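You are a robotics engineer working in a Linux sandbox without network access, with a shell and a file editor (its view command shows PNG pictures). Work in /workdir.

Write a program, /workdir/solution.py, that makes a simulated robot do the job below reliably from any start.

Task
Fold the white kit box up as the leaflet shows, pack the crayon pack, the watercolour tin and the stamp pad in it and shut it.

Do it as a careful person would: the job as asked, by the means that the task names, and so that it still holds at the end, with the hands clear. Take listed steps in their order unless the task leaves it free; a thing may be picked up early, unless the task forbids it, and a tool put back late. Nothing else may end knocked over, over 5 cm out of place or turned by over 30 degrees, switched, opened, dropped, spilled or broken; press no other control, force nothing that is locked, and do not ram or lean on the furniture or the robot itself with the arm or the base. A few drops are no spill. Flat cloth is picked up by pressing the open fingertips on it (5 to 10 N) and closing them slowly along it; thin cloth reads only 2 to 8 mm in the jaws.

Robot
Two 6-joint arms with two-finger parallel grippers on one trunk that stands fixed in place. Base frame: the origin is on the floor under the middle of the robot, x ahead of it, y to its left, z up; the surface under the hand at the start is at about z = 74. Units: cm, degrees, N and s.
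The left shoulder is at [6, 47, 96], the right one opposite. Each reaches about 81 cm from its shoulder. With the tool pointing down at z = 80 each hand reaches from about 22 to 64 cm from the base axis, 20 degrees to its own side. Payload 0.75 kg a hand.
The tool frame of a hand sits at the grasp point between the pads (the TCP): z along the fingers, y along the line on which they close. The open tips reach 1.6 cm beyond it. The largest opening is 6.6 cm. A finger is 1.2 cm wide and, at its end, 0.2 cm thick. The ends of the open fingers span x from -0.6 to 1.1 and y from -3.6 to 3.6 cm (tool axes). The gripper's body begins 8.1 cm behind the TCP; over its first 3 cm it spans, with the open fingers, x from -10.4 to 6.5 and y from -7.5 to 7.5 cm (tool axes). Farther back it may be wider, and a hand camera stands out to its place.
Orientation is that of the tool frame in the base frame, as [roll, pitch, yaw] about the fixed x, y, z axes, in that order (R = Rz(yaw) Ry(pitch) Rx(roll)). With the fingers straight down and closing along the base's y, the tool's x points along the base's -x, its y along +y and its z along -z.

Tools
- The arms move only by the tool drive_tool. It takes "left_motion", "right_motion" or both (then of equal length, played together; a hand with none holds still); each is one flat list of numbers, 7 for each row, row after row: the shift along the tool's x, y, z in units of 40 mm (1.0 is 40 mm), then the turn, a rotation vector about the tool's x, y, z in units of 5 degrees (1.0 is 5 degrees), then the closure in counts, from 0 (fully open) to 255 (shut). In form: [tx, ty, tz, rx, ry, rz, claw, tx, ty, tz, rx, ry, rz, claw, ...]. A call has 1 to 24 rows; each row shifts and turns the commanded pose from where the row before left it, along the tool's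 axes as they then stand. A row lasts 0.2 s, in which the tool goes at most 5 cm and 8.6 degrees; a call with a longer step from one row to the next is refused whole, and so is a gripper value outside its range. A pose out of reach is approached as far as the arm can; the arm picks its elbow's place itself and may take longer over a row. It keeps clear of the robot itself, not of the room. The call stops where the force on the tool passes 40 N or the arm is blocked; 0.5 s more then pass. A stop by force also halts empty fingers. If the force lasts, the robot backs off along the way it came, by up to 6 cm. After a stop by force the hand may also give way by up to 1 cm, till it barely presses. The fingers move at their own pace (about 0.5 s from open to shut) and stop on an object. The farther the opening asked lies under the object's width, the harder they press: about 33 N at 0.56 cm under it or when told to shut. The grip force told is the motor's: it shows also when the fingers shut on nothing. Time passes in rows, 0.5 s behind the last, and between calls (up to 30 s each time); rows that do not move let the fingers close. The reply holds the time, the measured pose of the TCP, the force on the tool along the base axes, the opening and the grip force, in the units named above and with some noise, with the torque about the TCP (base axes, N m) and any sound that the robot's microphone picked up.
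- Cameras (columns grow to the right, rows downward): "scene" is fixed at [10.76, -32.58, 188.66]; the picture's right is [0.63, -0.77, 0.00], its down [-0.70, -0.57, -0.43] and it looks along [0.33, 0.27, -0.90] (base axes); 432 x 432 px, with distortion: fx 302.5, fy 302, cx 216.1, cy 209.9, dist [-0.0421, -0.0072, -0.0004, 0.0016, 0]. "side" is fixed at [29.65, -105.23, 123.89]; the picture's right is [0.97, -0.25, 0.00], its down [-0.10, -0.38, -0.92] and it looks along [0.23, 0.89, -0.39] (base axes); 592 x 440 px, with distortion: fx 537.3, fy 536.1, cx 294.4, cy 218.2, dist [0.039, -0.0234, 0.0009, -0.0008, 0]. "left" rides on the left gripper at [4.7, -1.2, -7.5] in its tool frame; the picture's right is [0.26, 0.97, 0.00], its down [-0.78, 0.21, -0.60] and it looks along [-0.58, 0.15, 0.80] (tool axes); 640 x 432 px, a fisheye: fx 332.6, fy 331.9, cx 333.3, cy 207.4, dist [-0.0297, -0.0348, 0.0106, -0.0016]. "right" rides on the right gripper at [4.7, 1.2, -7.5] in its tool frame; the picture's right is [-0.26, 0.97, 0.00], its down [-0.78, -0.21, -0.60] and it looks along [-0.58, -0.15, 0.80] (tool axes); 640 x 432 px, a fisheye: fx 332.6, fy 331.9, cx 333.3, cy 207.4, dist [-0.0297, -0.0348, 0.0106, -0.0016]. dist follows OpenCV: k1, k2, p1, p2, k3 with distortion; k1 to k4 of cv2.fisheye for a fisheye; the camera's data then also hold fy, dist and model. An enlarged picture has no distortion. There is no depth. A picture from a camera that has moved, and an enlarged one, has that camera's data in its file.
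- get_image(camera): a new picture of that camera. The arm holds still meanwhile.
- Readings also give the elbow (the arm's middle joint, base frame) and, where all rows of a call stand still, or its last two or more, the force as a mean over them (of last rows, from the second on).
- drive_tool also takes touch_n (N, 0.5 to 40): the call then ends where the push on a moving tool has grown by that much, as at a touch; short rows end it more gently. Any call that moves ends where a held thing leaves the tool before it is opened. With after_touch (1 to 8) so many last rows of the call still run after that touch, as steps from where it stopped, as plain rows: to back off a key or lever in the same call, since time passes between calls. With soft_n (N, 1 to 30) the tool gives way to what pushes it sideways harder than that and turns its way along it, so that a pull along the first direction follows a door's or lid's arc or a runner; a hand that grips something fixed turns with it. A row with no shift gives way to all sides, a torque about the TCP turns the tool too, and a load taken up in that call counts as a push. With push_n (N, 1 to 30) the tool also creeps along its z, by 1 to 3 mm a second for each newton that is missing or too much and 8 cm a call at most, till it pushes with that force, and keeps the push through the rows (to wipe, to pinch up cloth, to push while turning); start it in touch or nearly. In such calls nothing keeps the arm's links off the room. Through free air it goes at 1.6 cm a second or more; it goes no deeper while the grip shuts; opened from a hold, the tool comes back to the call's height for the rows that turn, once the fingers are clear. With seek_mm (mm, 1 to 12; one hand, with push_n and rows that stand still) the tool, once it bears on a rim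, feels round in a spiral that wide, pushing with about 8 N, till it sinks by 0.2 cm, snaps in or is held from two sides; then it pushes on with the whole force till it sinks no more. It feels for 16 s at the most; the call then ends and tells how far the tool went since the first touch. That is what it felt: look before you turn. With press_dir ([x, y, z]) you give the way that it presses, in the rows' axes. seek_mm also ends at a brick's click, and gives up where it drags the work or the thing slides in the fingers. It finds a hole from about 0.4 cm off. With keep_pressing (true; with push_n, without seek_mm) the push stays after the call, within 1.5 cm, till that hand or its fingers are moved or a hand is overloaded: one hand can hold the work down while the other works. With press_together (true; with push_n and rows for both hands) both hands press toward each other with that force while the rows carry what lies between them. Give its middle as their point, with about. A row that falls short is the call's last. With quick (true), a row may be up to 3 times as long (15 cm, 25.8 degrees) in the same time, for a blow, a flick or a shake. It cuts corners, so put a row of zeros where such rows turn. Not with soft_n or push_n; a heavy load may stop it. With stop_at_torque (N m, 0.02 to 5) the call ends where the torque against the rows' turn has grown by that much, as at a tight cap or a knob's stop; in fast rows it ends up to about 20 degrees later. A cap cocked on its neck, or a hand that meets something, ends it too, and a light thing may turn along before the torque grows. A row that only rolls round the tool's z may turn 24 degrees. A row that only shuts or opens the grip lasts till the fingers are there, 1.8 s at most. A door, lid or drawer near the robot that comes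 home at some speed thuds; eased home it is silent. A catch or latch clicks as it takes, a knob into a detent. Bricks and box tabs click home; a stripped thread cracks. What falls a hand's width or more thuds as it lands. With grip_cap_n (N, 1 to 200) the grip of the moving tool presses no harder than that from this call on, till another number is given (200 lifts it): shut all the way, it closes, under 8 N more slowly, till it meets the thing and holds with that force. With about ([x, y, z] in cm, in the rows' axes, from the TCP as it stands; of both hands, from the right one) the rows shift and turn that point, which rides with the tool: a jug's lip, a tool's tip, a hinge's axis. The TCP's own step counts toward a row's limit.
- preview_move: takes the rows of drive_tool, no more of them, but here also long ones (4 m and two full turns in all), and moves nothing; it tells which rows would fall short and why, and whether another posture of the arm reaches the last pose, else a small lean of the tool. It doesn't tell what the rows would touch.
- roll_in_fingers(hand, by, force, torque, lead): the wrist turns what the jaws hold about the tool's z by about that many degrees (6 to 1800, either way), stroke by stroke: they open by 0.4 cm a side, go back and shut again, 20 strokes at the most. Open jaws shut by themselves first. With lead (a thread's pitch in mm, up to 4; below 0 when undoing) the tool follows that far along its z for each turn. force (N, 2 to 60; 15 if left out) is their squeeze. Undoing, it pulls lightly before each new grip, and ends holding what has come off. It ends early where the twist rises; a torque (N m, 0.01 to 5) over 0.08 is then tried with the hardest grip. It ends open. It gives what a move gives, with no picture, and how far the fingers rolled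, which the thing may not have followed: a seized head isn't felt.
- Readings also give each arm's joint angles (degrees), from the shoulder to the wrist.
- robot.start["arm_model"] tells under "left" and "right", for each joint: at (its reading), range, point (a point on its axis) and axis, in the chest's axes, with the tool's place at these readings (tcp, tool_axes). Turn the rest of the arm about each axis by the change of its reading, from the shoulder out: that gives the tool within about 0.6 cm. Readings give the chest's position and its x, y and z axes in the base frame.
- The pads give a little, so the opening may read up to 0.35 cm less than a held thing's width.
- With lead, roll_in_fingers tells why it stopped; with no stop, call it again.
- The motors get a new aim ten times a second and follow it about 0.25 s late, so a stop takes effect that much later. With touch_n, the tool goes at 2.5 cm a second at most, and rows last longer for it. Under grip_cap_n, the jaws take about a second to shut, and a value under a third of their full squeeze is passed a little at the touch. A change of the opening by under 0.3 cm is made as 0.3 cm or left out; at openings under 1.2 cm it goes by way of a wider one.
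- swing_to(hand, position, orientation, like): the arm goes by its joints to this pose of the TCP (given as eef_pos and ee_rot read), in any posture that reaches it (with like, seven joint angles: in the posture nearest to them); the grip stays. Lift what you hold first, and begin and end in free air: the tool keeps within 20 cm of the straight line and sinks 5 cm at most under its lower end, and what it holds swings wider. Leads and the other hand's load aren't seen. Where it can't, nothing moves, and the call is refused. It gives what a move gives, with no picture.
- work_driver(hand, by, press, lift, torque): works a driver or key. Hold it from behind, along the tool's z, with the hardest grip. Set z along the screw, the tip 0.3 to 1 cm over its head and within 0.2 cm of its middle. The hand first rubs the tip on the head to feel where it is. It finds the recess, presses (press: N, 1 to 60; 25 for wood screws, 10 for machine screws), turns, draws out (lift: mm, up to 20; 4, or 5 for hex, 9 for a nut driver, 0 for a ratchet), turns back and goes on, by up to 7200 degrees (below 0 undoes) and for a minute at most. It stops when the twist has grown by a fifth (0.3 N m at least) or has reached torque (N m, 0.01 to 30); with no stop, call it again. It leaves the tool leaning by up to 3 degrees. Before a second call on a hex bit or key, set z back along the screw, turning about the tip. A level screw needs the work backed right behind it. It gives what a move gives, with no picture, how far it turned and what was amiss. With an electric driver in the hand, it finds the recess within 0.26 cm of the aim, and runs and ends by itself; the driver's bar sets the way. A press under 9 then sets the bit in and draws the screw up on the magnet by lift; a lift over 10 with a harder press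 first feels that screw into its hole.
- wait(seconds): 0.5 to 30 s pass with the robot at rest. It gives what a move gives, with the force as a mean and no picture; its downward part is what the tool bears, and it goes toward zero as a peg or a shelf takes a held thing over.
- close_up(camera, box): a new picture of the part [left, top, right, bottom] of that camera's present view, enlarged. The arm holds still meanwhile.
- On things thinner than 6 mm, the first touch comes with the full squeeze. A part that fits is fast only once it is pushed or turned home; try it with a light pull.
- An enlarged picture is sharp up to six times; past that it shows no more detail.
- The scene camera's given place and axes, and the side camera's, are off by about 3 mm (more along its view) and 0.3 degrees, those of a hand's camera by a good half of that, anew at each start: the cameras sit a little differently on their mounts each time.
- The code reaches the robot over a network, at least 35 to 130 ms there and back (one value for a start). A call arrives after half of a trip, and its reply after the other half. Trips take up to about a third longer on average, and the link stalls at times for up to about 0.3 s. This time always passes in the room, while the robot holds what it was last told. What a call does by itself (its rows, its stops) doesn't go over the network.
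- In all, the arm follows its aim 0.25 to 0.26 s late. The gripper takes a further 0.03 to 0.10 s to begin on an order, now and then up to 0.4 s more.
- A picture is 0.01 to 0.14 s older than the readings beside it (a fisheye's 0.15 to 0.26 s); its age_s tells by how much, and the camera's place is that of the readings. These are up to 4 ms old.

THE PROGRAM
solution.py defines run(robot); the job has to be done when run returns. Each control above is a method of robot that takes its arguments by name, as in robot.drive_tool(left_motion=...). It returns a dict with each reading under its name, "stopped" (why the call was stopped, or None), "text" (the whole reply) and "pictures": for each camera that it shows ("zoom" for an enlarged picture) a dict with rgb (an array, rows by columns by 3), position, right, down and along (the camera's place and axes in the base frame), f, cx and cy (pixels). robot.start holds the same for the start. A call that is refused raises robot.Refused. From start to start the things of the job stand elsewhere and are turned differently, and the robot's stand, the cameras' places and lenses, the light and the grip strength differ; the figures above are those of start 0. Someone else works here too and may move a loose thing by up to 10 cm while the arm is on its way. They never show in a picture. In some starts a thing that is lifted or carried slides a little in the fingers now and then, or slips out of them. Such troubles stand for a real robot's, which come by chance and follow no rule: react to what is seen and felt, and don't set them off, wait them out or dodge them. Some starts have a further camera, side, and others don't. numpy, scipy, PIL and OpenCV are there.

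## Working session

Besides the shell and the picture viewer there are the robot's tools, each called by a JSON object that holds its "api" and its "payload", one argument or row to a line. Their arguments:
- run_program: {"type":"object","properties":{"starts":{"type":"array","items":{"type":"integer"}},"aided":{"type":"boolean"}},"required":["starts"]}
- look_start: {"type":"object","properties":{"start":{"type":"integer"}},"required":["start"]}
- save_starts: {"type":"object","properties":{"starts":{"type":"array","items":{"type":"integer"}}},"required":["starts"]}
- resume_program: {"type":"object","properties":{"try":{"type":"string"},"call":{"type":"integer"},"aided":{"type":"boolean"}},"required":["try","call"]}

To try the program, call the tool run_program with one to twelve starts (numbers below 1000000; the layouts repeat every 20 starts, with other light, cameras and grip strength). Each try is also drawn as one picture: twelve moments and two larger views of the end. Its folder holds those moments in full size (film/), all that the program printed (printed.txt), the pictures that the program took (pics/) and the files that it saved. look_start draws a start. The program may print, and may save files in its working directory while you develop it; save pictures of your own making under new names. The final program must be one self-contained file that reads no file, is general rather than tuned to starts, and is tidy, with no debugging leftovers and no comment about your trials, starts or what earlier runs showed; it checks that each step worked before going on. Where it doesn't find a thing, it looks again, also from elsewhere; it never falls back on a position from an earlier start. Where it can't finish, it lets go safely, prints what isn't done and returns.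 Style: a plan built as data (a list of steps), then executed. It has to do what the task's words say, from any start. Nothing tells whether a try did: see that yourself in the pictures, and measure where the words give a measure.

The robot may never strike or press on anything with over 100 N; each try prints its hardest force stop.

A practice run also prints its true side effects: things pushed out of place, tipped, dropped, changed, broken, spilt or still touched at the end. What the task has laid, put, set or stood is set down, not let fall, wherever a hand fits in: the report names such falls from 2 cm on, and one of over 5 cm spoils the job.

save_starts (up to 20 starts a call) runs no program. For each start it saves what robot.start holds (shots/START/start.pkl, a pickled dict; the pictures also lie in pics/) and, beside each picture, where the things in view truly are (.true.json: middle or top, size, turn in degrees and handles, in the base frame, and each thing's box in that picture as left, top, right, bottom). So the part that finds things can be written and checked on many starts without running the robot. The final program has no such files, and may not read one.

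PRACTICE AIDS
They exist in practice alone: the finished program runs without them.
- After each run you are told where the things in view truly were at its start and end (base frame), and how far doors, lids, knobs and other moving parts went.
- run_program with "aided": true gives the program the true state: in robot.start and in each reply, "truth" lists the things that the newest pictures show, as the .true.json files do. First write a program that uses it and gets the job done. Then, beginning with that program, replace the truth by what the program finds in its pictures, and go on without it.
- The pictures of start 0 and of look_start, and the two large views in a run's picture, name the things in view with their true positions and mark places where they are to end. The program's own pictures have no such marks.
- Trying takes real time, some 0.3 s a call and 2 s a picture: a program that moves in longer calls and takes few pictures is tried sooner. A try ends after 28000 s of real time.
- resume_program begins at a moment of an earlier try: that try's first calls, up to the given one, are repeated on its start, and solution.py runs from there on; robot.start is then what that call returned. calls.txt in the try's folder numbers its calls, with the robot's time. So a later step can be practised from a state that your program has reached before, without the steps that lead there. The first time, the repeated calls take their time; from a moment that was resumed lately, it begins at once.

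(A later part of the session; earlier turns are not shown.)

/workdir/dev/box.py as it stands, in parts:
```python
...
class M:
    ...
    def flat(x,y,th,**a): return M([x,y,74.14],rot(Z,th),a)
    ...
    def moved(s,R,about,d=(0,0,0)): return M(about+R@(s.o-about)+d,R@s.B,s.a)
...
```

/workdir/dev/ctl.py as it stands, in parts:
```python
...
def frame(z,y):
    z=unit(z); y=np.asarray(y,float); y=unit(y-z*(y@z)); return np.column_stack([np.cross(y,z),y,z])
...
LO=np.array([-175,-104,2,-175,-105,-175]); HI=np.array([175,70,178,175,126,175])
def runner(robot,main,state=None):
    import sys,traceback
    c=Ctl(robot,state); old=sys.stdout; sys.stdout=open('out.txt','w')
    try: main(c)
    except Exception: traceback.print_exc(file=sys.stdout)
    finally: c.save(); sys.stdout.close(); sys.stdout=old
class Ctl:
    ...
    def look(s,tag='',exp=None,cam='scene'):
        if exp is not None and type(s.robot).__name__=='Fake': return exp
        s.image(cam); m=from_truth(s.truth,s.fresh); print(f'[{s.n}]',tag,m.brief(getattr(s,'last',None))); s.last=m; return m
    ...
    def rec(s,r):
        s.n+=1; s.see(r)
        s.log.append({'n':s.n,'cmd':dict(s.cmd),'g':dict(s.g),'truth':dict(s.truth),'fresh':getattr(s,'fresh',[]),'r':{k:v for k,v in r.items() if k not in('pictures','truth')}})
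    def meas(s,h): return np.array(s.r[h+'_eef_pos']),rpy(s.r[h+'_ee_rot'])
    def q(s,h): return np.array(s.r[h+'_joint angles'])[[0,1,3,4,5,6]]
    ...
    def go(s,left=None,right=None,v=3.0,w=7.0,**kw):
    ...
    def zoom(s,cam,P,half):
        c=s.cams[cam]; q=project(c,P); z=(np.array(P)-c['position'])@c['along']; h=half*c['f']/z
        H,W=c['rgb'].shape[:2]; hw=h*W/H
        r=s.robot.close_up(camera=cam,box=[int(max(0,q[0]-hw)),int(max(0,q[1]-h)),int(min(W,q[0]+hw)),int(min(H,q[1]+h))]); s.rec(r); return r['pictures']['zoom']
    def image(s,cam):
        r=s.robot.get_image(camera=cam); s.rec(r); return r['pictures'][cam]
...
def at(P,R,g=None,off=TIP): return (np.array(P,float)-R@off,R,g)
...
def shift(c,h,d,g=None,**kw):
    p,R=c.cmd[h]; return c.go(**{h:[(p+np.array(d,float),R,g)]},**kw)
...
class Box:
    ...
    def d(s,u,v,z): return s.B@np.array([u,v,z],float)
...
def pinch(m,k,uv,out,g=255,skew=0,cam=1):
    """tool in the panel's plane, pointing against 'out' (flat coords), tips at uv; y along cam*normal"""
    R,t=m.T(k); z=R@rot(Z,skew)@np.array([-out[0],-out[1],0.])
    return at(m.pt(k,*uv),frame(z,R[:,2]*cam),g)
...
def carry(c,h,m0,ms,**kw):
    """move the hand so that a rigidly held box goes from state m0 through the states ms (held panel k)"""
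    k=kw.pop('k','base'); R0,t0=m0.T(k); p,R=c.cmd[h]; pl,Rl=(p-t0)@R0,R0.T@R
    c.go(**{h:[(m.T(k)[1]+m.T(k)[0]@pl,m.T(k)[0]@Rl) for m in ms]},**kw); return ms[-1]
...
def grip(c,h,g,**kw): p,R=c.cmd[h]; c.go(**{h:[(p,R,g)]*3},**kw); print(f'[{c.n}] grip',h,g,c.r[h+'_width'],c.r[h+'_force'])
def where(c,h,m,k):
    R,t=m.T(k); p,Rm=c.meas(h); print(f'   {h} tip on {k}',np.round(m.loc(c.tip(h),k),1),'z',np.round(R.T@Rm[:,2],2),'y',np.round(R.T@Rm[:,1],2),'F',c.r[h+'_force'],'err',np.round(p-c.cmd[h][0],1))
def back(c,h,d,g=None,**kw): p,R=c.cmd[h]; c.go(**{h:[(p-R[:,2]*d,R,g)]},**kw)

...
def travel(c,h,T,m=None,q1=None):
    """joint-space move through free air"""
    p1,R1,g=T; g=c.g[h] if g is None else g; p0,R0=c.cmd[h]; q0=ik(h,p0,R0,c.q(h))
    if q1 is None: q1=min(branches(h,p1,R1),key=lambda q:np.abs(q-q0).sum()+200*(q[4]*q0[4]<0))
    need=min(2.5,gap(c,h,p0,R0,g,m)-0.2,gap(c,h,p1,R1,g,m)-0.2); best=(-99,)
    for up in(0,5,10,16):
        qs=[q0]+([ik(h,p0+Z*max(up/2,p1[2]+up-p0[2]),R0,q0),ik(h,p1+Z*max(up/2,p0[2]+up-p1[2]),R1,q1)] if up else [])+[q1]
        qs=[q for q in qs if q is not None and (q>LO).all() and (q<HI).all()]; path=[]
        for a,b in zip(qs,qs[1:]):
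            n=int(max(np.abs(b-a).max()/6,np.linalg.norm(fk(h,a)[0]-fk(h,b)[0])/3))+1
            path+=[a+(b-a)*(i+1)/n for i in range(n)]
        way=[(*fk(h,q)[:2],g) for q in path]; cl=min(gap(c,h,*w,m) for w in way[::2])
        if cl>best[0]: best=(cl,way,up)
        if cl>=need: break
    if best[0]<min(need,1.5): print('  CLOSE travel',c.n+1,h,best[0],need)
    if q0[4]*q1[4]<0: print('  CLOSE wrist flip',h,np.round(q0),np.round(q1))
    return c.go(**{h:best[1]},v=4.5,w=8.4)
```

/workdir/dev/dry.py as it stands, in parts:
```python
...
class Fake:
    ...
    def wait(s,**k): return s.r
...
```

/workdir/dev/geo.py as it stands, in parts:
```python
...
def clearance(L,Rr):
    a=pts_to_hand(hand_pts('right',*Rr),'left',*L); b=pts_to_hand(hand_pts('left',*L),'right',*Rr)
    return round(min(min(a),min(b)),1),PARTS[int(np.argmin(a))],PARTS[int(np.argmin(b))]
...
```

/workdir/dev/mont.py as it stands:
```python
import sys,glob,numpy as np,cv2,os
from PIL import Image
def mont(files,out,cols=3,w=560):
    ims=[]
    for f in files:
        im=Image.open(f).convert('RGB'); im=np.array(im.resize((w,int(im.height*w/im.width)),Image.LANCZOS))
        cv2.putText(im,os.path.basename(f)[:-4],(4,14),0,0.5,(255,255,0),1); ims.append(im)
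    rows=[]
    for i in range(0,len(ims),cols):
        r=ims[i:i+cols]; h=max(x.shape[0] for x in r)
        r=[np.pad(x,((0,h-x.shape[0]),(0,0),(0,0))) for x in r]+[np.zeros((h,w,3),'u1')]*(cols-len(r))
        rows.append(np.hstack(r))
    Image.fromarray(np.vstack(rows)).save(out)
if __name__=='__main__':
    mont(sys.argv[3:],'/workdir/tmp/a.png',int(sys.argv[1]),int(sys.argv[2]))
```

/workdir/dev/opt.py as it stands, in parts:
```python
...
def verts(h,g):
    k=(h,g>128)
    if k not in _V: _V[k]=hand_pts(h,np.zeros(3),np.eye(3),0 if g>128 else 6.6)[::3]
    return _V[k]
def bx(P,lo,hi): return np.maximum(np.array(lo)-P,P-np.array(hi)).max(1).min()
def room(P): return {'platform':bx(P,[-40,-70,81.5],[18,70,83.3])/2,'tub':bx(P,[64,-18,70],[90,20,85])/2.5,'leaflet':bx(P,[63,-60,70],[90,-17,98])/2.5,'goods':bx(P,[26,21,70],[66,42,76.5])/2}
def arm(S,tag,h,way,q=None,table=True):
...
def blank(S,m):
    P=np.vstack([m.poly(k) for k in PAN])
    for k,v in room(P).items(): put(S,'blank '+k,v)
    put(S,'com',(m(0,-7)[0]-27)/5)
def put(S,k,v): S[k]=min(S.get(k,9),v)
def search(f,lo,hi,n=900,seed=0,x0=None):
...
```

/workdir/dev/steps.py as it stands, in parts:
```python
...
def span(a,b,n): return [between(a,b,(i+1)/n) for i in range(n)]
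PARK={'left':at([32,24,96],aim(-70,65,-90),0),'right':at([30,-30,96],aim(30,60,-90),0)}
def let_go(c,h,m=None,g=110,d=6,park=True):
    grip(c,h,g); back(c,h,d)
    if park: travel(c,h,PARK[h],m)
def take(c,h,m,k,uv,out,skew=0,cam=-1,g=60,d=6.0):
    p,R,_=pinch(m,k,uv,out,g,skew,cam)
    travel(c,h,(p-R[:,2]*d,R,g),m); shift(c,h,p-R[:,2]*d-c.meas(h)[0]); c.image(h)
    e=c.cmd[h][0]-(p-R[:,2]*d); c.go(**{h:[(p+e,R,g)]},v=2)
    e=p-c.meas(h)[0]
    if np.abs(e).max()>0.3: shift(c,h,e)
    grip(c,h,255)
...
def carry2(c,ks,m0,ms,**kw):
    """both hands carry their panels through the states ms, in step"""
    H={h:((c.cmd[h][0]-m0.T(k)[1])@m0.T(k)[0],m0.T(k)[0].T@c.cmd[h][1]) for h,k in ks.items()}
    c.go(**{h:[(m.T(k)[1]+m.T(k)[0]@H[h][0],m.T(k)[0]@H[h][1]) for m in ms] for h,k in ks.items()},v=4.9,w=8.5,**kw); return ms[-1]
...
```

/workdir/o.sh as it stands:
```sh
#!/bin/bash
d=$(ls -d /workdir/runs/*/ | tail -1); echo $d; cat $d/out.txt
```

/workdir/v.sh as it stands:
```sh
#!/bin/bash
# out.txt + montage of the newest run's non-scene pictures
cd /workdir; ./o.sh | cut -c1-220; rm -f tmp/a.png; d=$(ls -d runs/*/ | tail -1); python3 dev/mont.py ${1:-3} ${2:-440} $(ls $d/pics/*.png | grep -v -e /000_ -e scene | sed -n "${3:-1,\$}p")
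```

```bash
cd /workdir
cat > dev/lid.py <<'E'
from steps import *
TRAY=dict(N=89,F=89,Nf=90,Ff=90,Nb=80,Fb=80,front=90,top=81,inner=98)
def pose(x,y,th,psi=0,dz=0,**a):
    """box by the middle of its front wall"""
    g=M.flat(0,0,th,**{**TRAY,**a}); g.o[:2]=np.array([x,y])-g.d(0,7.8,0)[:2]; g.o[2]+=dz
    return g.moved(rot(g.d(1,0,0),-psi),g(0,8.3))
def sandwich(m,g,u=0,lean=0,d=0):
    R=rot(m.d(0,1,0),-lean)@frame(-m.B[:,2],m.d(0,1,0)); return at(m(u,7.82,2.6)-R[:,2]*d,R,g)
def fixture(c,m):
    T=sandwich(m,110,d=6); travel(c,'left',T,m); shift(c,'left',T[0]-c.meas('left')[0]); c.image('left')
    shift(c,'left',-Z*6,v=2); shift(c,'left',sandwich(m,0)[0]-c.meas('left')[0]); grip(c,'left',255)
def move(c,m,G,n=4): return carry(c,'left',m,span(m,G,n),k='base',v=2.5,w=6)
def two(c,k,m,*goals,step=6):
    ms=[]; a=m
    for G in goals:
        n=int(max([abs(G.a.get(x,0)-a.a.get(x,0)) for x in G.a]+[abs(G.th-a.th),np.linalg.norm(G.o-a.o)*3])/step)+1; ms+=span(a,G,n); a=G
    return carry2(c,{'left':'base','right':k},m,ms)
def flap(c,m):
    m=move(c,m,pose(38,5,5,20)); m1=c.look('tilted',m); c.zoom('side',m(0,-12,3),24)
    take(c,'right',m1,'flap',(-5,-31.3),(0,-1),-45,cam=-1,g=0); m1=c.look('flap held',m); where(c,'right',m1,'flap')
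    shift(c,'right',m.d(0,-0.8,0)); P=lambda **a:pose(38,5,5,**a)
    m=two(c,'flap',m,P(back=20),P(back=95),step=5); c.wait(3); m1=c.look('back up',m); where(c,'right',m1,'flap'); c.zoom('side',m(0,-6,10),24)
    m=two(c,'flap',m,P(back=50),P(back=48,flap=125),step=5); c.wait(3); m1=c.look('flap over',m); where(c,'right',m1,'flap'); c.zoom('side',m(0,-12,10),24)
    m=two(c,'flap',m,P(back=52,flap=75),step=5); let_go(c,'right',m,park=False); return c.look('rest',m)
def wingfold(c,m,k,A,B):
    s=1 if k=='Fw' else -1; keep={x:m.a.get(x,0) for x in('back','lid','flap','Nw','Fw')}
    m=move(c,m,pose(*A,**keep)); m1=c.look('turned',m)
    take(c,'right',m1,k,(11.5*s,-22),(s,0),-35*s,cam=-s,g=0); m1=c.look('wing held',m); where(c,'right',m1,k)
    m=two(c,k,m,pose(*B,**{**keep,k:120})); c.wait(3); m1=c.look('wing over',m); where(c,'right',m1,k); c.zoom('side',m(0,-12,10),24)
    m=two(c,k,m,pose(*B,**{**keep,k:72})); let_go(c,'right',m,park=False,d=5); return c.look('rest',m)
def jaws(m,s,u,n,w,skew=25):
    R,t=m.T('lid'); z=R@rot(Z,-skew*s)@np.array([-s,0,0.]); return at(m.pt('lid',u*s,-21.5+(4-u)*np.tan(np.radians(skew))*0.5,n-w/2),frame(z,-s*R[:,2]),255*(1-w/6.6))
def crack(c,m,k,A):
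    s=1 if k=='Fw' else -1; keep={x:m.a.get(x,0) for x in('back','lid','flap','Nw','Fw')}
    m=move(c,m,pose(*A,**keep)); m1=c.look('turned',m)
    T=jaws(m1,s,14,3.0,5); travel(c,'right',T,m1); shift(c,'right',T[0]-c.meas('right')[0]); c.image('right'); e=c.cmd['right'][0]-T[0]
    for a in[(8,3.0,5),(6.5,2.7,3.6),(4,2.2,2.4)]:
        p,R,g=jaws(m1,s,*a); c.go(right=[(p+e,R,g)],v=1.5); m2=c.look(str(a),m); where(c,'right',m2,'lid')
    c.wait(3); c.zoom('side',m(0,-12,10),24)
    c.go(right=[(p+e,R,g) for p,R,g in[jaws(m1,s,6,3.5,5),jaws(m1,s,14,3.5,5)]],v=2); return c.look('rest',m.w(**{k:92}))
E
cat > solution.py <<'E'
import sys; sys.path.insert(0,'/workdir/dev')
from lid import *
def run(robot): runner(robot,main,('/workdir/runs/059_start4',258))
def main(c):
    m=c.look('',M.flat(38.6,2.4,31,**TRAY))
    travel(c,'right',PARK['right'],m); fixture(c,m); m=c.look('fixture',m); where(c,'left',m,'base')
    m=flap(c,m)
    m=wingfold(c,m,'Nw',(40,5,15),(40,5,-20))
    m=wingfold(c,m,'Fw',(41,6,-35),(40,5,0))
    m=crack(c,m,'Fw',(41,6,-35))
    m=crack(c,m,'Nw',(40,5,15))
E
python3 dev/dry.py runs/059_start4 258
```

```text
  File "/workdir/solution.py", line 7, in main
    if q1 is None or (q1<LO).any() or (q1>HI).any() or np.abs(q1-q).max()>45: raise RuntimeError(f'path {h} {np.round(p1,1)} {np.round(q)} -> {q1}')
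RuntimeError: path right [ 34.4 -26.4  94. ] [ 32. -15. 153. 164.  15.  62.] -> [ 35.77519211 -16.24087211 151.37256031 178.35530908  10.84942733  48.42002537]
```

```bash
cd /workdir; cat > tmp/t7.py <<'E'
import sys; sys.path.insert(0,'/workdir/dev')
from opt import *
from lid import pose,sandwich,jaws,span
def bk(T,d): return T[0]-T[1][:,2]*d,T[1],0
def chain(*ms,n=3): return [ms[0]]+[x for a,b in zip(ms,ms[1:]) for x in span(a,b,n)]
def rest(S,ms,R):
    arm(S,'R','right',R); arm(S,'L','left',[sandwich(m,255) for m in ms[::3]],table=False)
    for m in ms[::3]: blank(S,m)
    S['com']=9; put(S,'edge',(min(m.o[0] for m in ms)-27)/4)
def flap(x,cam):
    S={}; sk=x[9]; ms=chain(pose(*x[0:3],20),pose(*x[0:3],back=20),pose(*x[3:6],back=95),pose(*x[6:9],back=48,flap=125),pose(*x[6:9],back=52,flap=75),n=4)
    R=[pinch(m,'flap',(-5,-31.3),(0,-1),255,sk,cam) for m in ms]; rest(S,ms,[bk(R[0],6)]+R+[bk(R[-1],6)]); return S
def wing(x,k):
    S={}; s=1 if k=='Fw' else -1; a=dict(back=50,flap=72); ms=chain(pose(*x[0:3],**a),pose(*x[3:6],**a,**{k:120}),pose(*x[3:6],**a,**{k:72}),n=4)
    R=[pinch(m,k,(11.5*s,-22),(s,0),255,-x[6]*s,-s) for m in ms]; rest(S,ms,[bk(R[0],6)]+R+[bk(R[-1],6)]); return S
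def crack(x,s,fl):
    S={}; m=pose(*x[0:3],back=50,flap=72); R=[jaws(m,s,u,3,4,x[3]) for u in(14,9,4)]; R=[(p,r@rot(Z,180*fl),g) for p,r,g in R]; rest(S,[m],R); return S
lo=[34,-4,-50]; hi=[46,10,40]
m=pose(38,5,0,back=50); print([(-pinch(m,k,(11.5*s,-22),(s,0),255,-35*s,-s)[1][:,0].round(2),-jaws(m,s,9,3,4)[1][:,0].round(2)) for k,s in(('Nw',-1),('Fw',1))])
if sys.argv[1]=='0':
    for cam in(1,-1): search(lambda x:flap(x,cam),lo*3+[-55],hi*3+[-15],300,x0=[38,5,5]*3+[-45])
else:
    for k in('Nw','Fw'): search(lambda x:wing(x,k),lo*2+[20],hi*2+[38],300)
    for s in(-1,1):
        for fl in(0,1): search(lambda x:crack(x,s,fl),lo+[0],hi+[30],200)
E
(python3 tmp/t7.py 0 > tmp/o1 & python3 tmp/t7.py 1 > tmp/o2; wait); cat tmp/o1 tmp/o2
```

```text
[(array([ 0.57, -0.53,  0.63]), array([ 0.42, -0.58,  0.69])), (array([-0.57, -0.53,  0.63]), array([-0.42, -0.58,  0.69]))]
[ 36.1   5.5   9.2  34.4   8.1  39.8  34.    6.1  22.5 -30.5] 1.34 [('L elbow', 1.55), ('L limit', 1.59), ('L wrist', 1.6), ('R limit', 1.7), ('R elbow', 1.71)]
[ 35.6   0.4  10.   41.5   8.5  20.9  40.2   5.7   8.4 -28.2] 0.98 [('L limit', 1.17), ('R limit', 1.17), ('L elbow', 1.22), ('R elbow', 1.48), ('R wrist', 1.67)]
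[(array([ 0.57, -0.53,  0.63]), array([ 0.42, -0.58,  0.69])), (array([-0.57, -0.53,  0.63]), array([-0.42, -0.58,  0.69]))]
[34.2  4.  40.  34.   3.7 22.5 22.5] 1.03 [('R limit', 1.25), ('blank tub', 1.28), ('R elbow', 1.34), ('R wrist', 1.36), ('L limit', 1.39)]
[ 44.5   3.  -43.4  38.   -0.2  -8.4  32.1] 0.08 [('R limit', 0.14), ('L limit', 0.4), ('blank platform', 0.45), ('L elbow', 0.61), ('R elbow', 0.89)]
[34. 10. 40. 30.] 1.26 [('blank tub', 1.28), ('L elbow', 1.78), ('L limit', 1.87), ('R wrist', 2.06), ('R limit', 2.07)]
[34. 10. 40. 30.] 1.26 [('blank tub', 1.28), ('L elbow', 1.78), ('L limit', 1.87), ('R wrist', 2.06), ('R limit', 2.07)]
[ 45.3   4.6 -50.   20.5] 0.19 [('R limit', 0.25), ('blank platform', 0.52), ('L limit', 0.54), ('L elbow', 0.73), ('R elbow', 2.22)]
[ 44.7  10.  -34.3  30. ] 1.01 [('L limit', 1.15), ('L elbow', 1.21), ('blank platform', 1.29), ('R limit', 1.52), ('R elbow', 1.63)]
```

```bash
cd /workdir; cat >> dev/opt.py <<'E'
def arm2(S,tag,h,way,table=True):
    """like arm, with the better of the two wrist branches and a check for jumps"""
    best=None; q0=ik(h,*way[0][:2])
    if q0 is None: return arm(S,tag,h,way,table=table)
    wrap=lambda a:(a+180)%360-180
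    for q in(q0,np.array([*q0[:3],wrap(q0[3]+180),-q0[4],wrap(q0[5]+180)])):
        T={}
        for p,R,g in way:
            q1=ik(h,p,R,q)
            if q1 is None: put(T,tag+' reach',-(np.linalg.norm(p-R[:,2]*L3-SH[h])-60)/5); continue
            put(T,tag+' jump',(110-np.abs(q1-q).max())/30); q=q1
            mg=np.minimum(q-LO,HI-q); put(T,tag+f' limit{int(np.argmin(mg))}',mg.min()/18); put(T,tag+' elbow',(q[2]-OFF)/45); put(T,tag+' wrist',abs(q[4])/20)
        if best is None or min(T.values())>min(best.values()): best=T
    for k,v in best.items(): put(S,k,v)
    for p,R,g in way[::2]:
        P=verts(h,g)@R.T+p
        for k,v in room(P).items(): put(S,tag+' '+k,v)
        if table: put(S,tag+' table',0.5+bx(P,[24.3,-64,60],[110,55,74])/1.5)
E
cat > tmp/t8.py <<'E'
import sys; sys.path.insert(0,'/workdir/dev')
from opt import *
from lid import pose,sandwich,jaws,span
def bk(T,d): return T[0]-T[1][:,2]*d,T[1],0
def chain(*ms,n=3): return [ms[0]]+[x for a,b in zip(ms,ms[1:]) for x in span(a,b,n)]
def rest(S,ms,R):
    arm2(S,'R','right',R); arm(S,'L','left',[sandwich(m,255) for m in ms[::4]],table=False)
    for m in ms[::4]: blank(S,m)
    S['com']=9; put(S,'edge',(min(m.o[0] for m in ms)-27)/4)
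def wing(x,k,cam):
    S={}; s=1 if k=='Fw' else -1; a=dict(back=50,flap=72); ms=chain(pose(*x[0:3],**a),pose(*x[3:6],**a,**{k:120}),pose(*x[3:6],**a,**{k:72}),n=4)
    R=[pinch(m,k,(11.5*s,-22),(s,0),255,-x[6]*s,-s*cam) for m in ms]; rest(S,ms,[bk(R[0],6)]+R+[bk(R[-1],6)]); return S
lo=[34,-4,-50]; hi=[46,10,40]
cam=int(sys.argv[1])
for k in('Fw','Nw'): search(lambda x:wing(x,k,cam),lo*2+[20],hi*2+[38 if cam>0 else 28],400)
E
(python3 tmp/t8.py 1 > tmp/o1 & python3 tmp/t8.py -1 > tmp/o2; wait); cat tmp/o1 tmp/o2
```

```text
[ 44.8   3.1 -45.2  35.8  -3.2  -1.   31.7] 0.1 [('R limit5', 0.17), ('L limit', 0.38), ('blank platform', 0.49), ('L elbow', 0.6), ('R elbow', 0.94)]
[34.   0.5 40.  34.   0.5 36.8 25.1] 0.87 [('L limit', 1.11), ('R wrist', 1.13), ('L elbow', 1.17), ('R elbow', 1.22), ('blank tub', 1.28)]
[ 45.1   6.9 -39.8  37.3   0.3 -10.4  28. ] 0.57 [('R limit4', 0.78), ('L limit', 0.82), ('R elbow', 0.83), ('blank platform', 0.9), ('L elbow', 0.95)]
[34.   0.9 40.  34.   1.  36.1 25.8] 0.87 [('R wrist', 1.13), ('L limit', 1.15), ('R elbow', 1.2), ('L elbow', 1.21), ('R jump', 1.28)]
```

```bash
cd /workdir; python3 - <<'E'
s=open('dev/lid.py').read()
s=s.replace("m=move(c,m,pose(38,5,5,20))","m=move(c,m,pose(36,5.5,9,20))").replace("(0,-1),-45,cam=-1,g=0)","(0,-1),-30,cam=1,g=0)").replace("P=lambda **a:pose(38,5,5,**a)","P=lambda **a:pose(34,6,22,**a)")
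s=s.replace("P(back=20),P(back=95),step=5","pose(36,5.5,9,back=20),pose(34.4,8,38,back=95),step=5")
s=s.replace("def wingfold(c,m,k,A,B):","def wingfold(c,m,k,A,B,skew,cam):").replace("-35*s,cam=-s,g=0","-skew*s,cam=-s*cam,g=0")
s=s.replace("frame(z,-s*R[:,2])","frame(z,R[:,2])").replace("skew=25","skew=28")
open('dev/lid.py','w').write(s)
E
cat > solution.py <<'E'
import sys; sys.path.insert(0,'/workdir/dev')
from lid import *
def run(robot): runner(robot,main,('/workdir/runs/059_start4',258))
def main(c):
    m=c.look('',M.flat(38.6,2.4,31,**TRAY))
    travel(c,'right',PARK['right'],m); fixture(c,m); m=c.look('fixture',m); where(c,'left',m,'base')
    m=flap(c,m)
    m=wingfold(c,m,'Nw',(34,4,40),(34,4,22),23,1)
    m=crack(c,m,'Nw',(34,8,35))
    m=wingfold(c,m,'Fw',(45,7,-40),(37.3,0.3,-10),28,-1)
    m=crack(c,m,'Fw',(44.7,10,-34))
E
python3 dev/dry.py runs/059_start4 258
```

```text
  CLOSE 279 (1.0, 'body', 'd405')
  CLOSE wrist flip right [ 66.   9. 105. -49.  74.  52.] [ 10.  16. 152. -48. -64.  50.]
  CLOSE wrist flip right [ 29.  12. 149. -29. -52.  51.] [ 8. 40. 92. 58. 92.  1.]
  CLOSE 317 (1.9, 'body', 'd405')
  CLOSE 320 (1.9, 'body', 'd405')
```

```bash
cd /workdir; cat > tmp/t8.py <<'E'
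import sys; sys.path.insert(0,'/workdir/dev')
from opt import *
from lid import pose,sandwich,jaws,span
def bk(T,d): return T[0]-T[1][:,2]*d,T[1],0
def chain(*ms,n=3): return [ms[0]]+[x for a,b in zip(ms,ms[1:]) for x in span(a,b,n)]
def rest(S,ms,R,near=()):
    arm2(S,'R','right',R); arm(S,'L','left',[sandwich(m,255) for m in ms[::4]],table=False)
    for m in ms[::4]: blank(S,m)
    for i in near: put(S,'hands',clearance((*sandwich(ms[i],255)[:2],0.8),(*R[i+1][:2],0))[0]/4)
    S['com']=9; put(S,'edge',(min(m.o[0] for m in ms)-27)/4)
def flap(x,cam):
    S={}; sk=x[9]; ms=chain(pose(*x[0:3],20),pose(*x[0:3],back=20),pose(*x[3:6],back=95),pose(*x[6:9],back=48,flap=125),pose(*x[6:9],back=52,flap=75),n=4)
    R=[pinch(m,'flap',(-5,-31.3),(0,-1),255,sk,cam) for m in ms]; rest(S,ms,[bk(R[0],6)]+R+[bk(R[-1],6)],(10,12)); return S
def wing(x,k,cam):
    S={}; s=1 if k=='Fw' else -1; a=dict(back=50,flap=72); ms=chain(pose(*x[0:3],**a),pose(*x[3:6],**a,**{k:120}),pose(*x[3:6],**a,**{k:72}),n=4)
    R=[pinch(m,k,(11.5*s,-22),(s,0),255,-x[6]*s,-s*cam) for m in ms]; rest(S,ms,[bk(R[0],6)]+R+[bk(R[-1],6)],(3,4)); return S
lo=[34,-4,-50]; hi=[46,10,40]
cam=int(sys.argv[1])
search(lambda x:flap(x,cam),lo*3+[-55],hi*3+[-15],300,x0=[36,5,9,36,8,30,36,6,15,-40])
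E
(python3 tmp/t8.py 1 > tmp/o1 & python3 tmp/t8.py -1 > tmp/o2; wait); cat tmp/o1 tmp/o2
```

```text
[ 39.   10.   11.7  39.8  10.   40.   37.6   8.6  14.4 -42.2] 0.82 [('hands', 0.85), ('R wrist', 1.22), ('L elbow', 1.51), ('L limit', 1.54), ('L wrist', 1.57)]
[ 34.    2.5  21.9  36.5   4.4  15.8  35.    7.7  20.2 -41.4] 0.98 [('R wrist', 1.08), ('L limit', 1.29), ('L elbow', 1.32), ('R jump', 1.44), ('L wrist', 1.44)]
```

```bash
cd /workdir; python3 - <<'E'
s=open('dev/lid.py').read()
s=s.replace("m=move(c,m,pose(36,5.5,9,20))","m=move(c,m,pose(35,3,20,20))").replace("(0,-1),-30,cam=1,g=0)","(0,-1),-41,cam=-1,g=0)").replace("P=lambda **a:pose(34,6,22,**a)","P=lambda **a:pose(35,7.5,20,**a)")
s=s.replace("pose(36,5.5,9,back=20),pose(34.4,8,38,back=95),step=5","pose(35,3,20,back=20),pose(36.5,4.4,16,back=95),step=5")
open('dev/lid.py','w').write(s)
E
python3 dev/dry.py runs/059_start4 258
```

```text
  File "/workdir/solution.py", line 7, in main
    if q1 is None or (q1<LO).any() or (q1>HI).any() or np.abs(q1-q).max()>45: raise RuntimeError(f'path {h} {np.round(p1,1)} {np.round(q)} -> {q1}')
RuntimeError: path right [ 37.8 -23.   96.9] [ 32. -11. 134.  40.  14. 169.] -> [ 33.60564585 -11.19994989 133.34202115  30.18785617  13.47119586 178.6178076 ]
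```

```bash
cd /workdir; python3 - <<'E'
s=open('dev/opt.py').read()
s=s.replace("put(T,tag+' jump',(110-np.abs(q1-q).max())/30)","put(T,tag+' jump',(75-np.abs(q1-q).max())/30)").replace("for p,R,g in way[::2]:\n        P=verts","for p,R,g in way[::4]:\n        P=verts")
s=s.replace("if best is None or min(T.values())>min(best.values()): best=T","if best is None: best=T\n        elif min(T.values())>min(best.values())+0.3: best={'neg '+k:v-0.3 for k,v in T.items()}")
open('dev/opt.py','w').write(s)
s=open('tmp/t8.py').read()
s=s.replace("pose(*x[6:9],back=52,flap=75),n=4)","pose(*x[6:9],back=52,flap=75),n=8)").replace("(10,12)","(20,24)").replace("ms[::4]","ms[::8]").replace(",300,",",400,")
open('tmp/t8.py','w').write(s)
E
(python3 tmp/t8.py 1 > tmp/o1 & python3 tmp/t8.py -1 > tmp/o2; wait); cat tmp/o1 tmp/o2
```

```text
[ 36.9   7.1  15.   39.1   8.5  40.   37.7  10.   15.4 -42.1] 0.81 [('hands', 0.85), ('R wrist', 1.19), ('L elbow', 1.47), ('L wrist', 1.47), ('L limit', 1.48)]
[ 40.1   4.8   8.1  37.7   5.7 -13.1  34.1   1.8  36.5 -37.1] 0.64 [('R wrist', 0.7), ('L limit', 1.09), ('blank tub', 1.11), ('R limit4', 1.12), ('L elbow', 1.16)]
```

```bash
cd /workdir; python3 - <<'E'
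s=open('dev/lid.py').read()
s=s.replace("m=move(c,m,pose(35,3,20,20))","m=move(c,m,pose(37,7,15,20))").replace("(0,-1),-41,cam=-1,g=0)","(0,-1),-42,cam=1,g=0)").replace("P=lambda **a:pose(35,7.5,20,**a)","P=lambda **a:pose(37.7,9,15,**a)")
s=s.replace("pose(35,3,20,back=20),pose(36.5,4.4,16,back=95),step=5","pose(37,7,15,back=20),pose(39,8.5,38,back=95),step=5")
open('dev/lid.py','w').write(s)
s=open('dev/ctl.py').read()
s=s.replace("""    if q0[4]*q1[4]<0: print('  CLOSE wrist flip',h,np.round(q0),np.round(q1))
""","""    if q0[4]*q1[4]<0:
        print('  CLOSE wrist flip',h,np.round(q0),np.round(q1))
        if type(c.robot).__name__!='Fake': return swing(c,h,(p1,R1,g),q1)
""")
s+='''
def swing(c,h,T,q):
    c.r=c.robot.swing_to(hand=h,position=[float(x) for x in T[0]],orientation=[float(x) for x in Rot.from_matrix(T[1]).as_euler('xyz',degrees=True)],like=[float(x) for x in np.insert(q,2,0)])
    c.cmd[h]=T[:2]; c.rec(c.r); print('  swing',np.round(c.q(h)),np.round(c.meas(h)[0]-T[0],1),c.r['stopped'],'|',c.r['text'].split('\\n')[-1][:200]); c.go(**{h:[T]})
'''
open('dev/ctl.py','w').write(s)
E
python3 dev/dry.py runs/059_start4 258
```

```text
  CLOSE wrist flip right [ 70.  12. 106. -57.  73.  65.] [ 10.  16. 152. -48. -64.  50.]
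  CLOSE wrist flip right [ 29.  12. 149. -29. -52.  51.] [ 8. 40. 92. 58. 92.  1.]
  CLOSE 317 (1.9, 'body', 'd405')
  CLOSE 320 (1.9, 'body', 'd405')
```

{"api": "resume_program", "payload": {
  "try": "runs/059_start4",
  "call": 258,
  "aided": true
}}

```text
start 4: the program ran to its end; ended at 477 s after 45 calls; force stops 0; side effects: kit box front is still touched; kit box inner is still touched; picture: runs/060_start4/film.png
truly, at the start (base frame, cm): white kit box middle [39.1, -1.5, 74.1], turned -159.0 degrees; crayon pack middle [36.7, 34.2, 75.4], turned -100.0 degrees; white kit box inside top [39.1, -1.6, 74.3], turned -159.0 degrees; watercolour tin middle [45.7, 32.1, 75.4], turned -105.0 degrees; stamp pad middle [54.6, 29.9, 75.5], turned -99.0 degrees; white kit box right front ear middle [24.0, 4.3, 74.1], turned to -0.0 degrees (shut 90.0, open 0.0); white kit box right side middle [27.8, -5.8, 74.1], turned to 0.0 degrees (shut 90.0, open 0.0); white kit box front wall middle [35.2, 8.6, 74.1], turned to -0.0 degrees (shut 90.0, open 0.0); white kit box wall top middle [34.2, 11.4, 74.1], turned to -0.0 degrees (shut 90.0, open 0.0); white kit box inner wall middle [33.1, 14.2, 74.1], turned to -0.0 degrees (shut 90.0, open 0.0); white kit box right back ear middle [31.6, -15.8, 74.1], turned to 0.0 degrees (shut 90.0, open 0.0); white kit box back wall middle [42.9, -11.6, 74.1], turned to -0.0 degrees (shut 90.0, open 0.0); white kit box left front ear middle [46.5, 12.9, 74.1], turned to -0.0 degrees (shut 90.0, open 0.0); white kit box left side middle [50.3, 2.8, 74.1], turned to 0.0 degrees (shut 90.0, open 0.0); goods board middle [45.7, 32.1, 74.3], turned -103.0 degrees; white kit box left back ear middle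 [54.2, -7.2, 74.1], turned to 0.0 degrees (shut 90.0, open 0.0)
truly, at the end (base frame, cm): white kit box middle [38.8, -1.8, 74.1], turned -141.0 degrees; crayon pack middle [36.7, 34.2, 75.4], turned -100.0 degrees; white kit box inside top [38.9, -1.9, 74.3], turned -141.0 degrees; watercolour tin middle [45.7, 32.1, 75.4], turned -105.0 degrees; stamp pad middle [54.6, 29.9, 75.5], turned -99.0 degrees; white kit box inner wall middle [34.0, 4.0, 77.1], turned to 114.3 degrees (shut 90.0, open 0.0); white kit box front wall middle [33.6, 4.5, 76.8], turned to 90.2 degrees (shut 90.0, open 0.0); white kit box wall top middle [33.8, 4.2, 79.6], turned to 65.5 degrees (shut 90.0, open 0.0); white kit box right lid wing middle [43.4, -24.7, 78.1], turned to -1.5 degrees (shut 90.0, open 0.0); white kit box right front ear middle [28.8, 0.1, 76.9], turned to 89.8 degrees (shut 90.0, open 0.0); white kit box right side middle [31.5, -7.8, 76.8], turned to 88.5 degrees (shut 90.0, open 0.0); white kit box left side middle [46.1, 4.2, 76.8], turned to 88.2 degrees (shut 90.0, open 0.0); white kit box right back ear middle [38.9, -12.3, 76.9], turned to 82.8 degrees (shut 90.0, open 0.0); white kit box lid middle [51.7, -17.5, 78.0], turned to 21.4 degrees (shut 90.0, open 0.0); white kit box lid flap middle [56.2, -23.0, 83.6], turned to 56.0 degrees (shut 90.0, open 0.0); white kit box back wall middle [45.7, -10.1, 74.4], turned to 5.0 degrees (shut 90.0, open 0.0)
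truly, parts that move: white kit box right front ear turns from 90 (shut) to 0 (open) degrees: -0 at the start, -0 to 90 on the way, 89.8 at the end; white kit box right side turns from 90 (shut) to 0 (open) degrees: 0 at the start, 0 to 89.7 on the way, 88.5 at the end; white kit box front wall turns from 90 (shut) to 0 (open) degrees: -0 at the start, -0 to 90.6 on the way, 90.2 at the end; white kit box wall top turns from 90 (shut) to 0 (open) degrees: -0 at the start, -0 to 80.8 on the way, 65.5 at the end; white kit box inner wall turns from 90 (shut) to 0 (open) degrees: -0 at the start, -0 to 129 on the way, 114.3 at the end; white kit box right back ear turns from 90 (shut) to 0 (open) degrees: 0 at the start, 0 to 86 on the way, 82.8 at the end; white kit box back wall turns from 90 (shut) to 0 (open) degrees: -0 at the start, -3.1 to 12.7 on the way, 5 at the end; white kit box left front ear turns from 90 (shut) to 0 (open) degrees: -0 at the start, -0 to 90 on the way, 89.8 at the end
```

```bash
cd /workdir; ./v.sh 3 440
```

```text
/workdir/runs/060_start4/
[259]  o [38.6  2.4 74.2] th 30.5 up [ 0. -0.] Nf=90 N=89 front=90 top=81 inner=98 Nb=82 Ff=90 F=89 Fb=78 Nw=1
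[267] grip left 255 0.84 [1.4, -2.4, 6.5]
[268] fixture o [38.9  2.4 74.2] th 33 up [-0. -0.] inner=100
   left tip on base [-0.   8.   2.4] z [ 0.01 -0.   -1.  ] y [0.04 1.   0.  ] F [1.4, -2.4, 6.5] err [ 0.2 -0.1  0.6]
[270] tilted o [39.1 -0.4 76.8] th 16 up [  0. -19.] back=-2
[278] grip right 255 0.19 [-3.3, -0.4, 3.4]
[279] flap held o [39.1 -0.4 76.9] th 16 up [  0. -20.] 
   right tip on flap [ -4.9 -31.3  -0.2] z [0.67 0.74 0.03] y [ 0.   -0.04  1.  ] F [-3.3, -0.4, 3.4] err [-0.1  0.3  0.4]
[283] back up o [44.5  2.3 76. ] th 41 up [ -1. -11.] front=90 top=75 inner=105 Nb=86 flap=-4 lid=42
   right tip on flap [ -5.9 -24.5  16.4] z [ 0.65  0.51 -0.56] y [0.05 0.71 0.7 ] F [-5.8, -8.6, -5.1] err [-0.  -0.9 -0.3]
[288] flap over o [40.5  1.1 74.8] th 18 up [-0. -4.] top=72 inner=108 Nb=83 flap=100
   right tip on flap [ -6.1 -37.5  -0.6] z [ 0.61  0.72 -0.34] y [0.01 0.42 0.91] F [-4.6, -5.6, 1.7] err [-0.1  0.   0.3]
[291] grip right 110 3.78 [3.2, 4.8, -2.5]
[293] rest o [40.2  1.3 74.3] th 17 up [-0. -1.] top=66 inner=114 back=13 flap=56 lid=27
[295] turned o [38.8 -1.7 74.2] th 39 up [-0. -0.] 
  CLOSE wrist flip right [ 67.   9. 106. -55.  72.  60.] [  1.  32. 146. -56. -74.  54.]
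  swing [  1.  32. 146. -56. -73.  55.] [ 0.1  0.  -0.2] None | chest axes: [[1.0, 0.0, 0.0], [0.0, 1.0, 0.0], [0.0, 0.0, 1.0]]
[302] grip right 255 0.0 [-2.7, -1.0, 2.3]
[303] wing held o [38.8 -1.8 74.1] th 39 up [-0.  0.] back=5 lid=21 Nw=-2
   right tip on Nw [-11.5 -21.7   2.6] z [ 0.92  0.38 -0.14] y [0.06 0.23 0.97] F [-2.7, -1.0, 2.3] err [-0.3 -0.1 -0.4]
Traceback (most recent call last):
  File "/workdir/dev/ctl.py", line 15, in runner
    try: main(c)
         ~~~~^^^
  File "solution.py", line 8, in main
    m=wingfold(c,m,'Nw',(34,4,40),(34,4,22),23,1)
  File "/workdir/dev/lid.py", line 29, in wingfold
    m=two(c,k,m,pose(*B,**{**keep,k:120})); c.wait(3); m1=c.look('wing over',m); where(c,'right',m1,k); c.zoom('side',m(0,-12,10),24)
  File "/workdir/dev/lid.py", line 17, in two
    return carry2(c,{'left':'base','right':k},m,ms)
  File "/workdir/dev/steps.py", line 48, in carry2
    c.go(**{h:[(m.T(k)[1]+m.T(k)[0]@H[h][0],m.T(k)[0]@H[h][1]) for m in ms] for h,k in ks.items()},v=4.9,w=8.5,**kw); return ms[-1]
    ~~~~^^^^^^^^^^^^^^^^^^^^^^^^^^^^^^^^^^^^^^^^^^^^^^^^^^^^^^^^^^^^^^^^^^^^^^^^^^^^^^^^^^^^^^^^^^^^^^^^^^^^^^^^^^^^
  File "/workdir/dev/ctl.py", line 72, in go
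    if q1 is None or (q1<LO).any() or (q1>HI).any() or np.abs(q1-q).max()>45: raise RuntimeError(f'path {h} {np.round(p1,1)} {np.round(q)} -> {q1}')
                                                                              ^^^^^^^^^^^^^^^^^^^^^^^^^^^^^^^^^^^^^^^^^^^^^^^^^^^^^^^^^^^^^^^^^^^^^^
RuntimeError: path right [ 37.7 -22.7  83.7] [ 41.  37.  83. 173. -87. -57.] -> [ 39.30736706  40.06271321  78.50181263 176.22031209 -92.62853803 -55.52835061]
```

View /workdir/tmp/a.png

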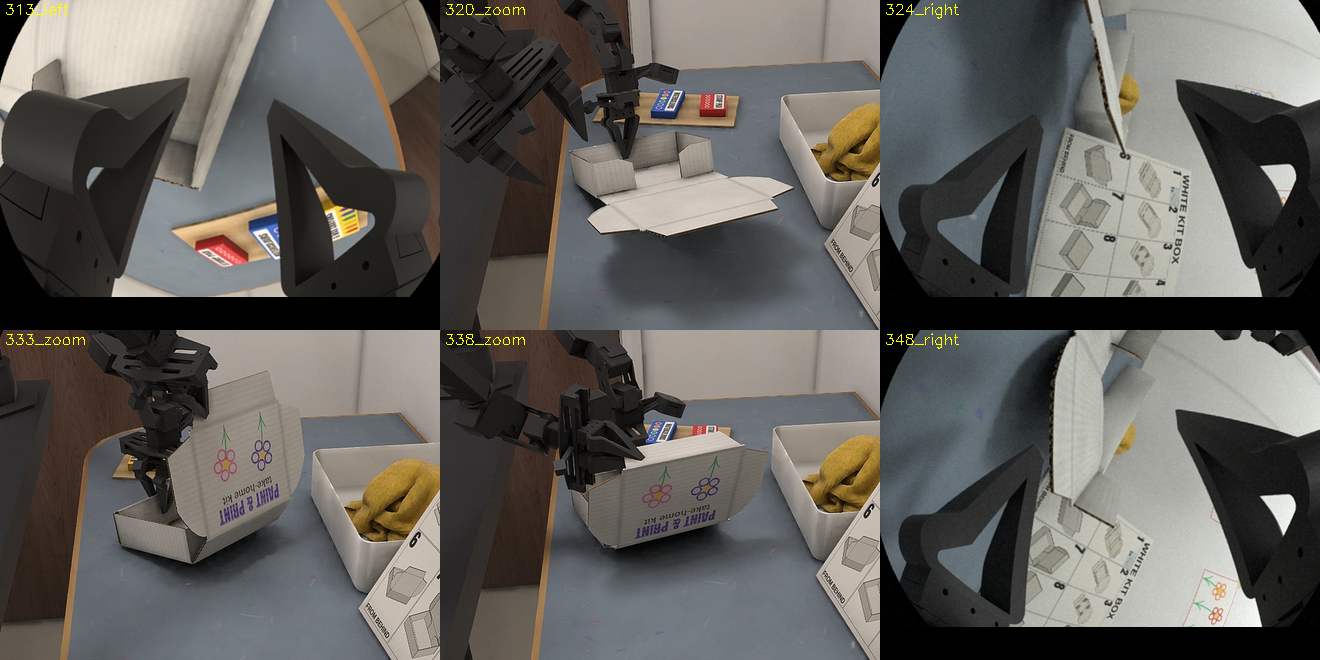

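```bash
cd /workdir
cat > solution.py <<'E'
import sys; sys.path.insert(0,'/workdir/dev')
from lid import *
def run(robot): runner(robot,main,('/workdir/runs/060_start4',303))
def main(c):
    m=c.look('')
    grip(c,'right',0); back(c,'right',7); grip(c,'left',150); c.wait(2); m=ang(c,'open',m); shift(c,'left',Z*8); m=ang(c,'open',m); c.image('left')
    c.wait(20); m=ang(c,'later',m,('top','inner','back','lid','flap'))
    print([ (e['n'],e['r'].get('heard')) for e in c.log if e['r'].get('heard')])
E
python3 dev/dry.py runs/060_start4 303
```

```text
dry ok
```

{"api": "resume_program", "payload": {
  "try": "runs/060_start4",
  "call": 303,
  "aided": true
}}

```text
start 4: the program ran to its end; ended at 507 s after 11 calls; force stops 0; side effects: kit box front is still touched; kit box inner is still touched; picture: runs/061_start4/film.png
truly, at the start (base frame, cm): white kit box middle [39.1, -1.5, 74.1], turned -159.0 degrees; crayon pack middle [36.7, 34.2, 75.4], turned -100.0 degrees; white kit box inside top [39.1, -1.6, 74.3], turned -159.0 degrees; watercolour tin middle [45.7, 32.1, 75.4], turned -105.0 degrees; stamp pad middle [54.6, 29.9, 75.5], turned -99.0 degrees; white kit box right front ear middle [24.0, 4.3, 74.1], turned to -0.0 degrees (shut 90.0, open 0.0); white kit box right side middle [27.8, -5.8, 74.1], turned to 0.0 degrees (shut 90.0, open 0.0); white kit box front wall middle [35.2, 8.6, 74.1], turned to -0.0 degrees (shut 90.0, open 0.0); white kit box wall top middle [34.2, 11.4, 74.1], turned to -0.0 degrees (shut 90.0, open 0.0); white kit box inner wall middle [33.1, 14.2, 74.1], turned to -0.0 degrees (shut 90.0, open 0.0); white kit box right back ear middle [31.6, -15.8, 74.1], turned to 0.0 degrees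 (shut 90.0, open 0.0); white kit box back wall middle [42.9, -11.6, 74.1], turned to -0.0 degrees (shut 90.0, open 0.0); white kit box left front ear middle [46.5, 12.9, 74.1], turned to -0.0 degrees (shut 90.0, open 0.0); white kit box left side middle [50.3, 2.8, 74.1], turned to 0.0 degrees (shut 90.0, open 0.0); goods board middle [45.7, 32.1, 74.3], turned -103.0 degrees; white kit box left back ear middle [54.2, -7.2, 74.1], turned to 0.0 degrees (shut 90.0, open 0.0)
truly, at the end (base frame, cm): white kit box middle [37.0, 0.1, 77.8], turned -141.0 degrees; crayon pack middle [36.7, 34.2, 75.4], turned -100.0 degrees; white kit box inside top [37.2, -0.1, 77.9], turned -141.0 degrees; watercolour tin middle [45.7, 32.1, 75.4], turned -105.0 degrees; stamp pad middle [54.6, 29.9, 75.5], turned -99.0 degrees; white kit box inner wall middle [34.0, 3.8, 83.3], turned to 92.2 degrees (shut 90.0, open 0.0); white kit box wall top middle [33.3, 4.6, 85.7], turned to 54.5 degrees (shut 90.0, open 0.0); white kit box front wall middle [32.7, 5.5, 83.0], turned to 87.4 degrees (shut 90.0, open 0.0); white kit box right lid wing middle [41.7, -22.9, 75.8], turned to -1.5 degrees (shut 90.0, open 0.0); white kit box right side middle [30.3, -6.6, 80.3], turned to 87.8 degrees (shut 90.0, open 0.0); white kit box left side middle [45.0, 5.4, 80.3], turned to 87.7 degrees (shut 90.0, open 0.0); white kit box right back ear middle [37.4, -10.8, 77.7], turned to 82.5 degrees (shut 90.0, open 0.0); white kit box left back ear middle [47.8, -2.6, 77.6], turned to 77.8 degrees (shut 90.0, open 0.0); white kit box back wall middle [43.6, -7.9, 74.6], turned to 9.2 degrees (shut 90.0, open 0.0); white kit box lid flap middle [55.2, -22.1, 79.5], turned to 55.9 degrees (shut 90.0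, open 0.0); white kit box lid middle [50.0, -15.7, 75.8], turned to 22.7 degrees (shut 90.0, open 0.0)
truly, parts that move: white kit box right front ear turns from 90 (shut) to 0 (open) degrees: -0 at the start, -0 to -0 on the way, -0 at the end; white kit box right side turns from 90 (shut) to 0 (open) degrees: 0 at the start, 0 to 88.8 on the way, 87.8 at the end; white kit box front wall turns from 90 (shut) to 0 (open) degrees: -0 at the start, -0 to 90.5 on the way, 87.4 at the end; white kit box wall top turns from 90 (shut) to 0 (open) degrees: -0 at the start, -0 to 80.8 on the way, 54.5 at the end; white kit box inner wall turns from 90 (shut) to 0 (open) degrees: -0 at the start, -0 to 114.4 on the way, 92.2 at the end; white kit box right back ear turns from 90 (shut) to 0 (open) degrees: 0 at the start, 0 to 86 on the way, 82.5 at the end; white kit box back wall turns from 90 (shut) to 0 (open) degrees: -0 at the start, -2.2 to 49.1 on the way, 9.2 at the end; white kit box left front ear turns from 90 (shut) to 0 (open) degrees: -0 at the start, -0 to -0 on the way, -0 at the end
```

```bash
cd /workdir; ./o.sh
```

```text
/workdir/runs/061_start4/
[304]  o [38.8 -1.8 74.1] th 39.5 up [ 0. -0.] Nf=90 N=88 front=90 top=66 inner=114 Nb=83 back=5 Ff=90 F=88 Fb=78 flap=56 lid=21 Nw=-2
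[305] grip right 0 6.59 [-3.9, -0.7, 5.6]
[307] grip left 150 2.73 [-2.5, 4.1, 1.9]
[309] open [38.2 -1.2 74.1] 39.5 front=88.1 top=57.5 inner=96.1 N=87.8 F=87.8 Nf=89.8 Ff=89.8
[311] open [37.1  0.2 77.3] 38.9 front=87.5 top=55.3 inner=92.4 N=87.8 F=87.8 Nf=89.8 Ff=89.8
[314] later [37.   0.1 77.8] 39.3 top=54.5 inner=92.2 back=9.2 lid=22.7 flap=55.9
[(248, 'click, click')]
```

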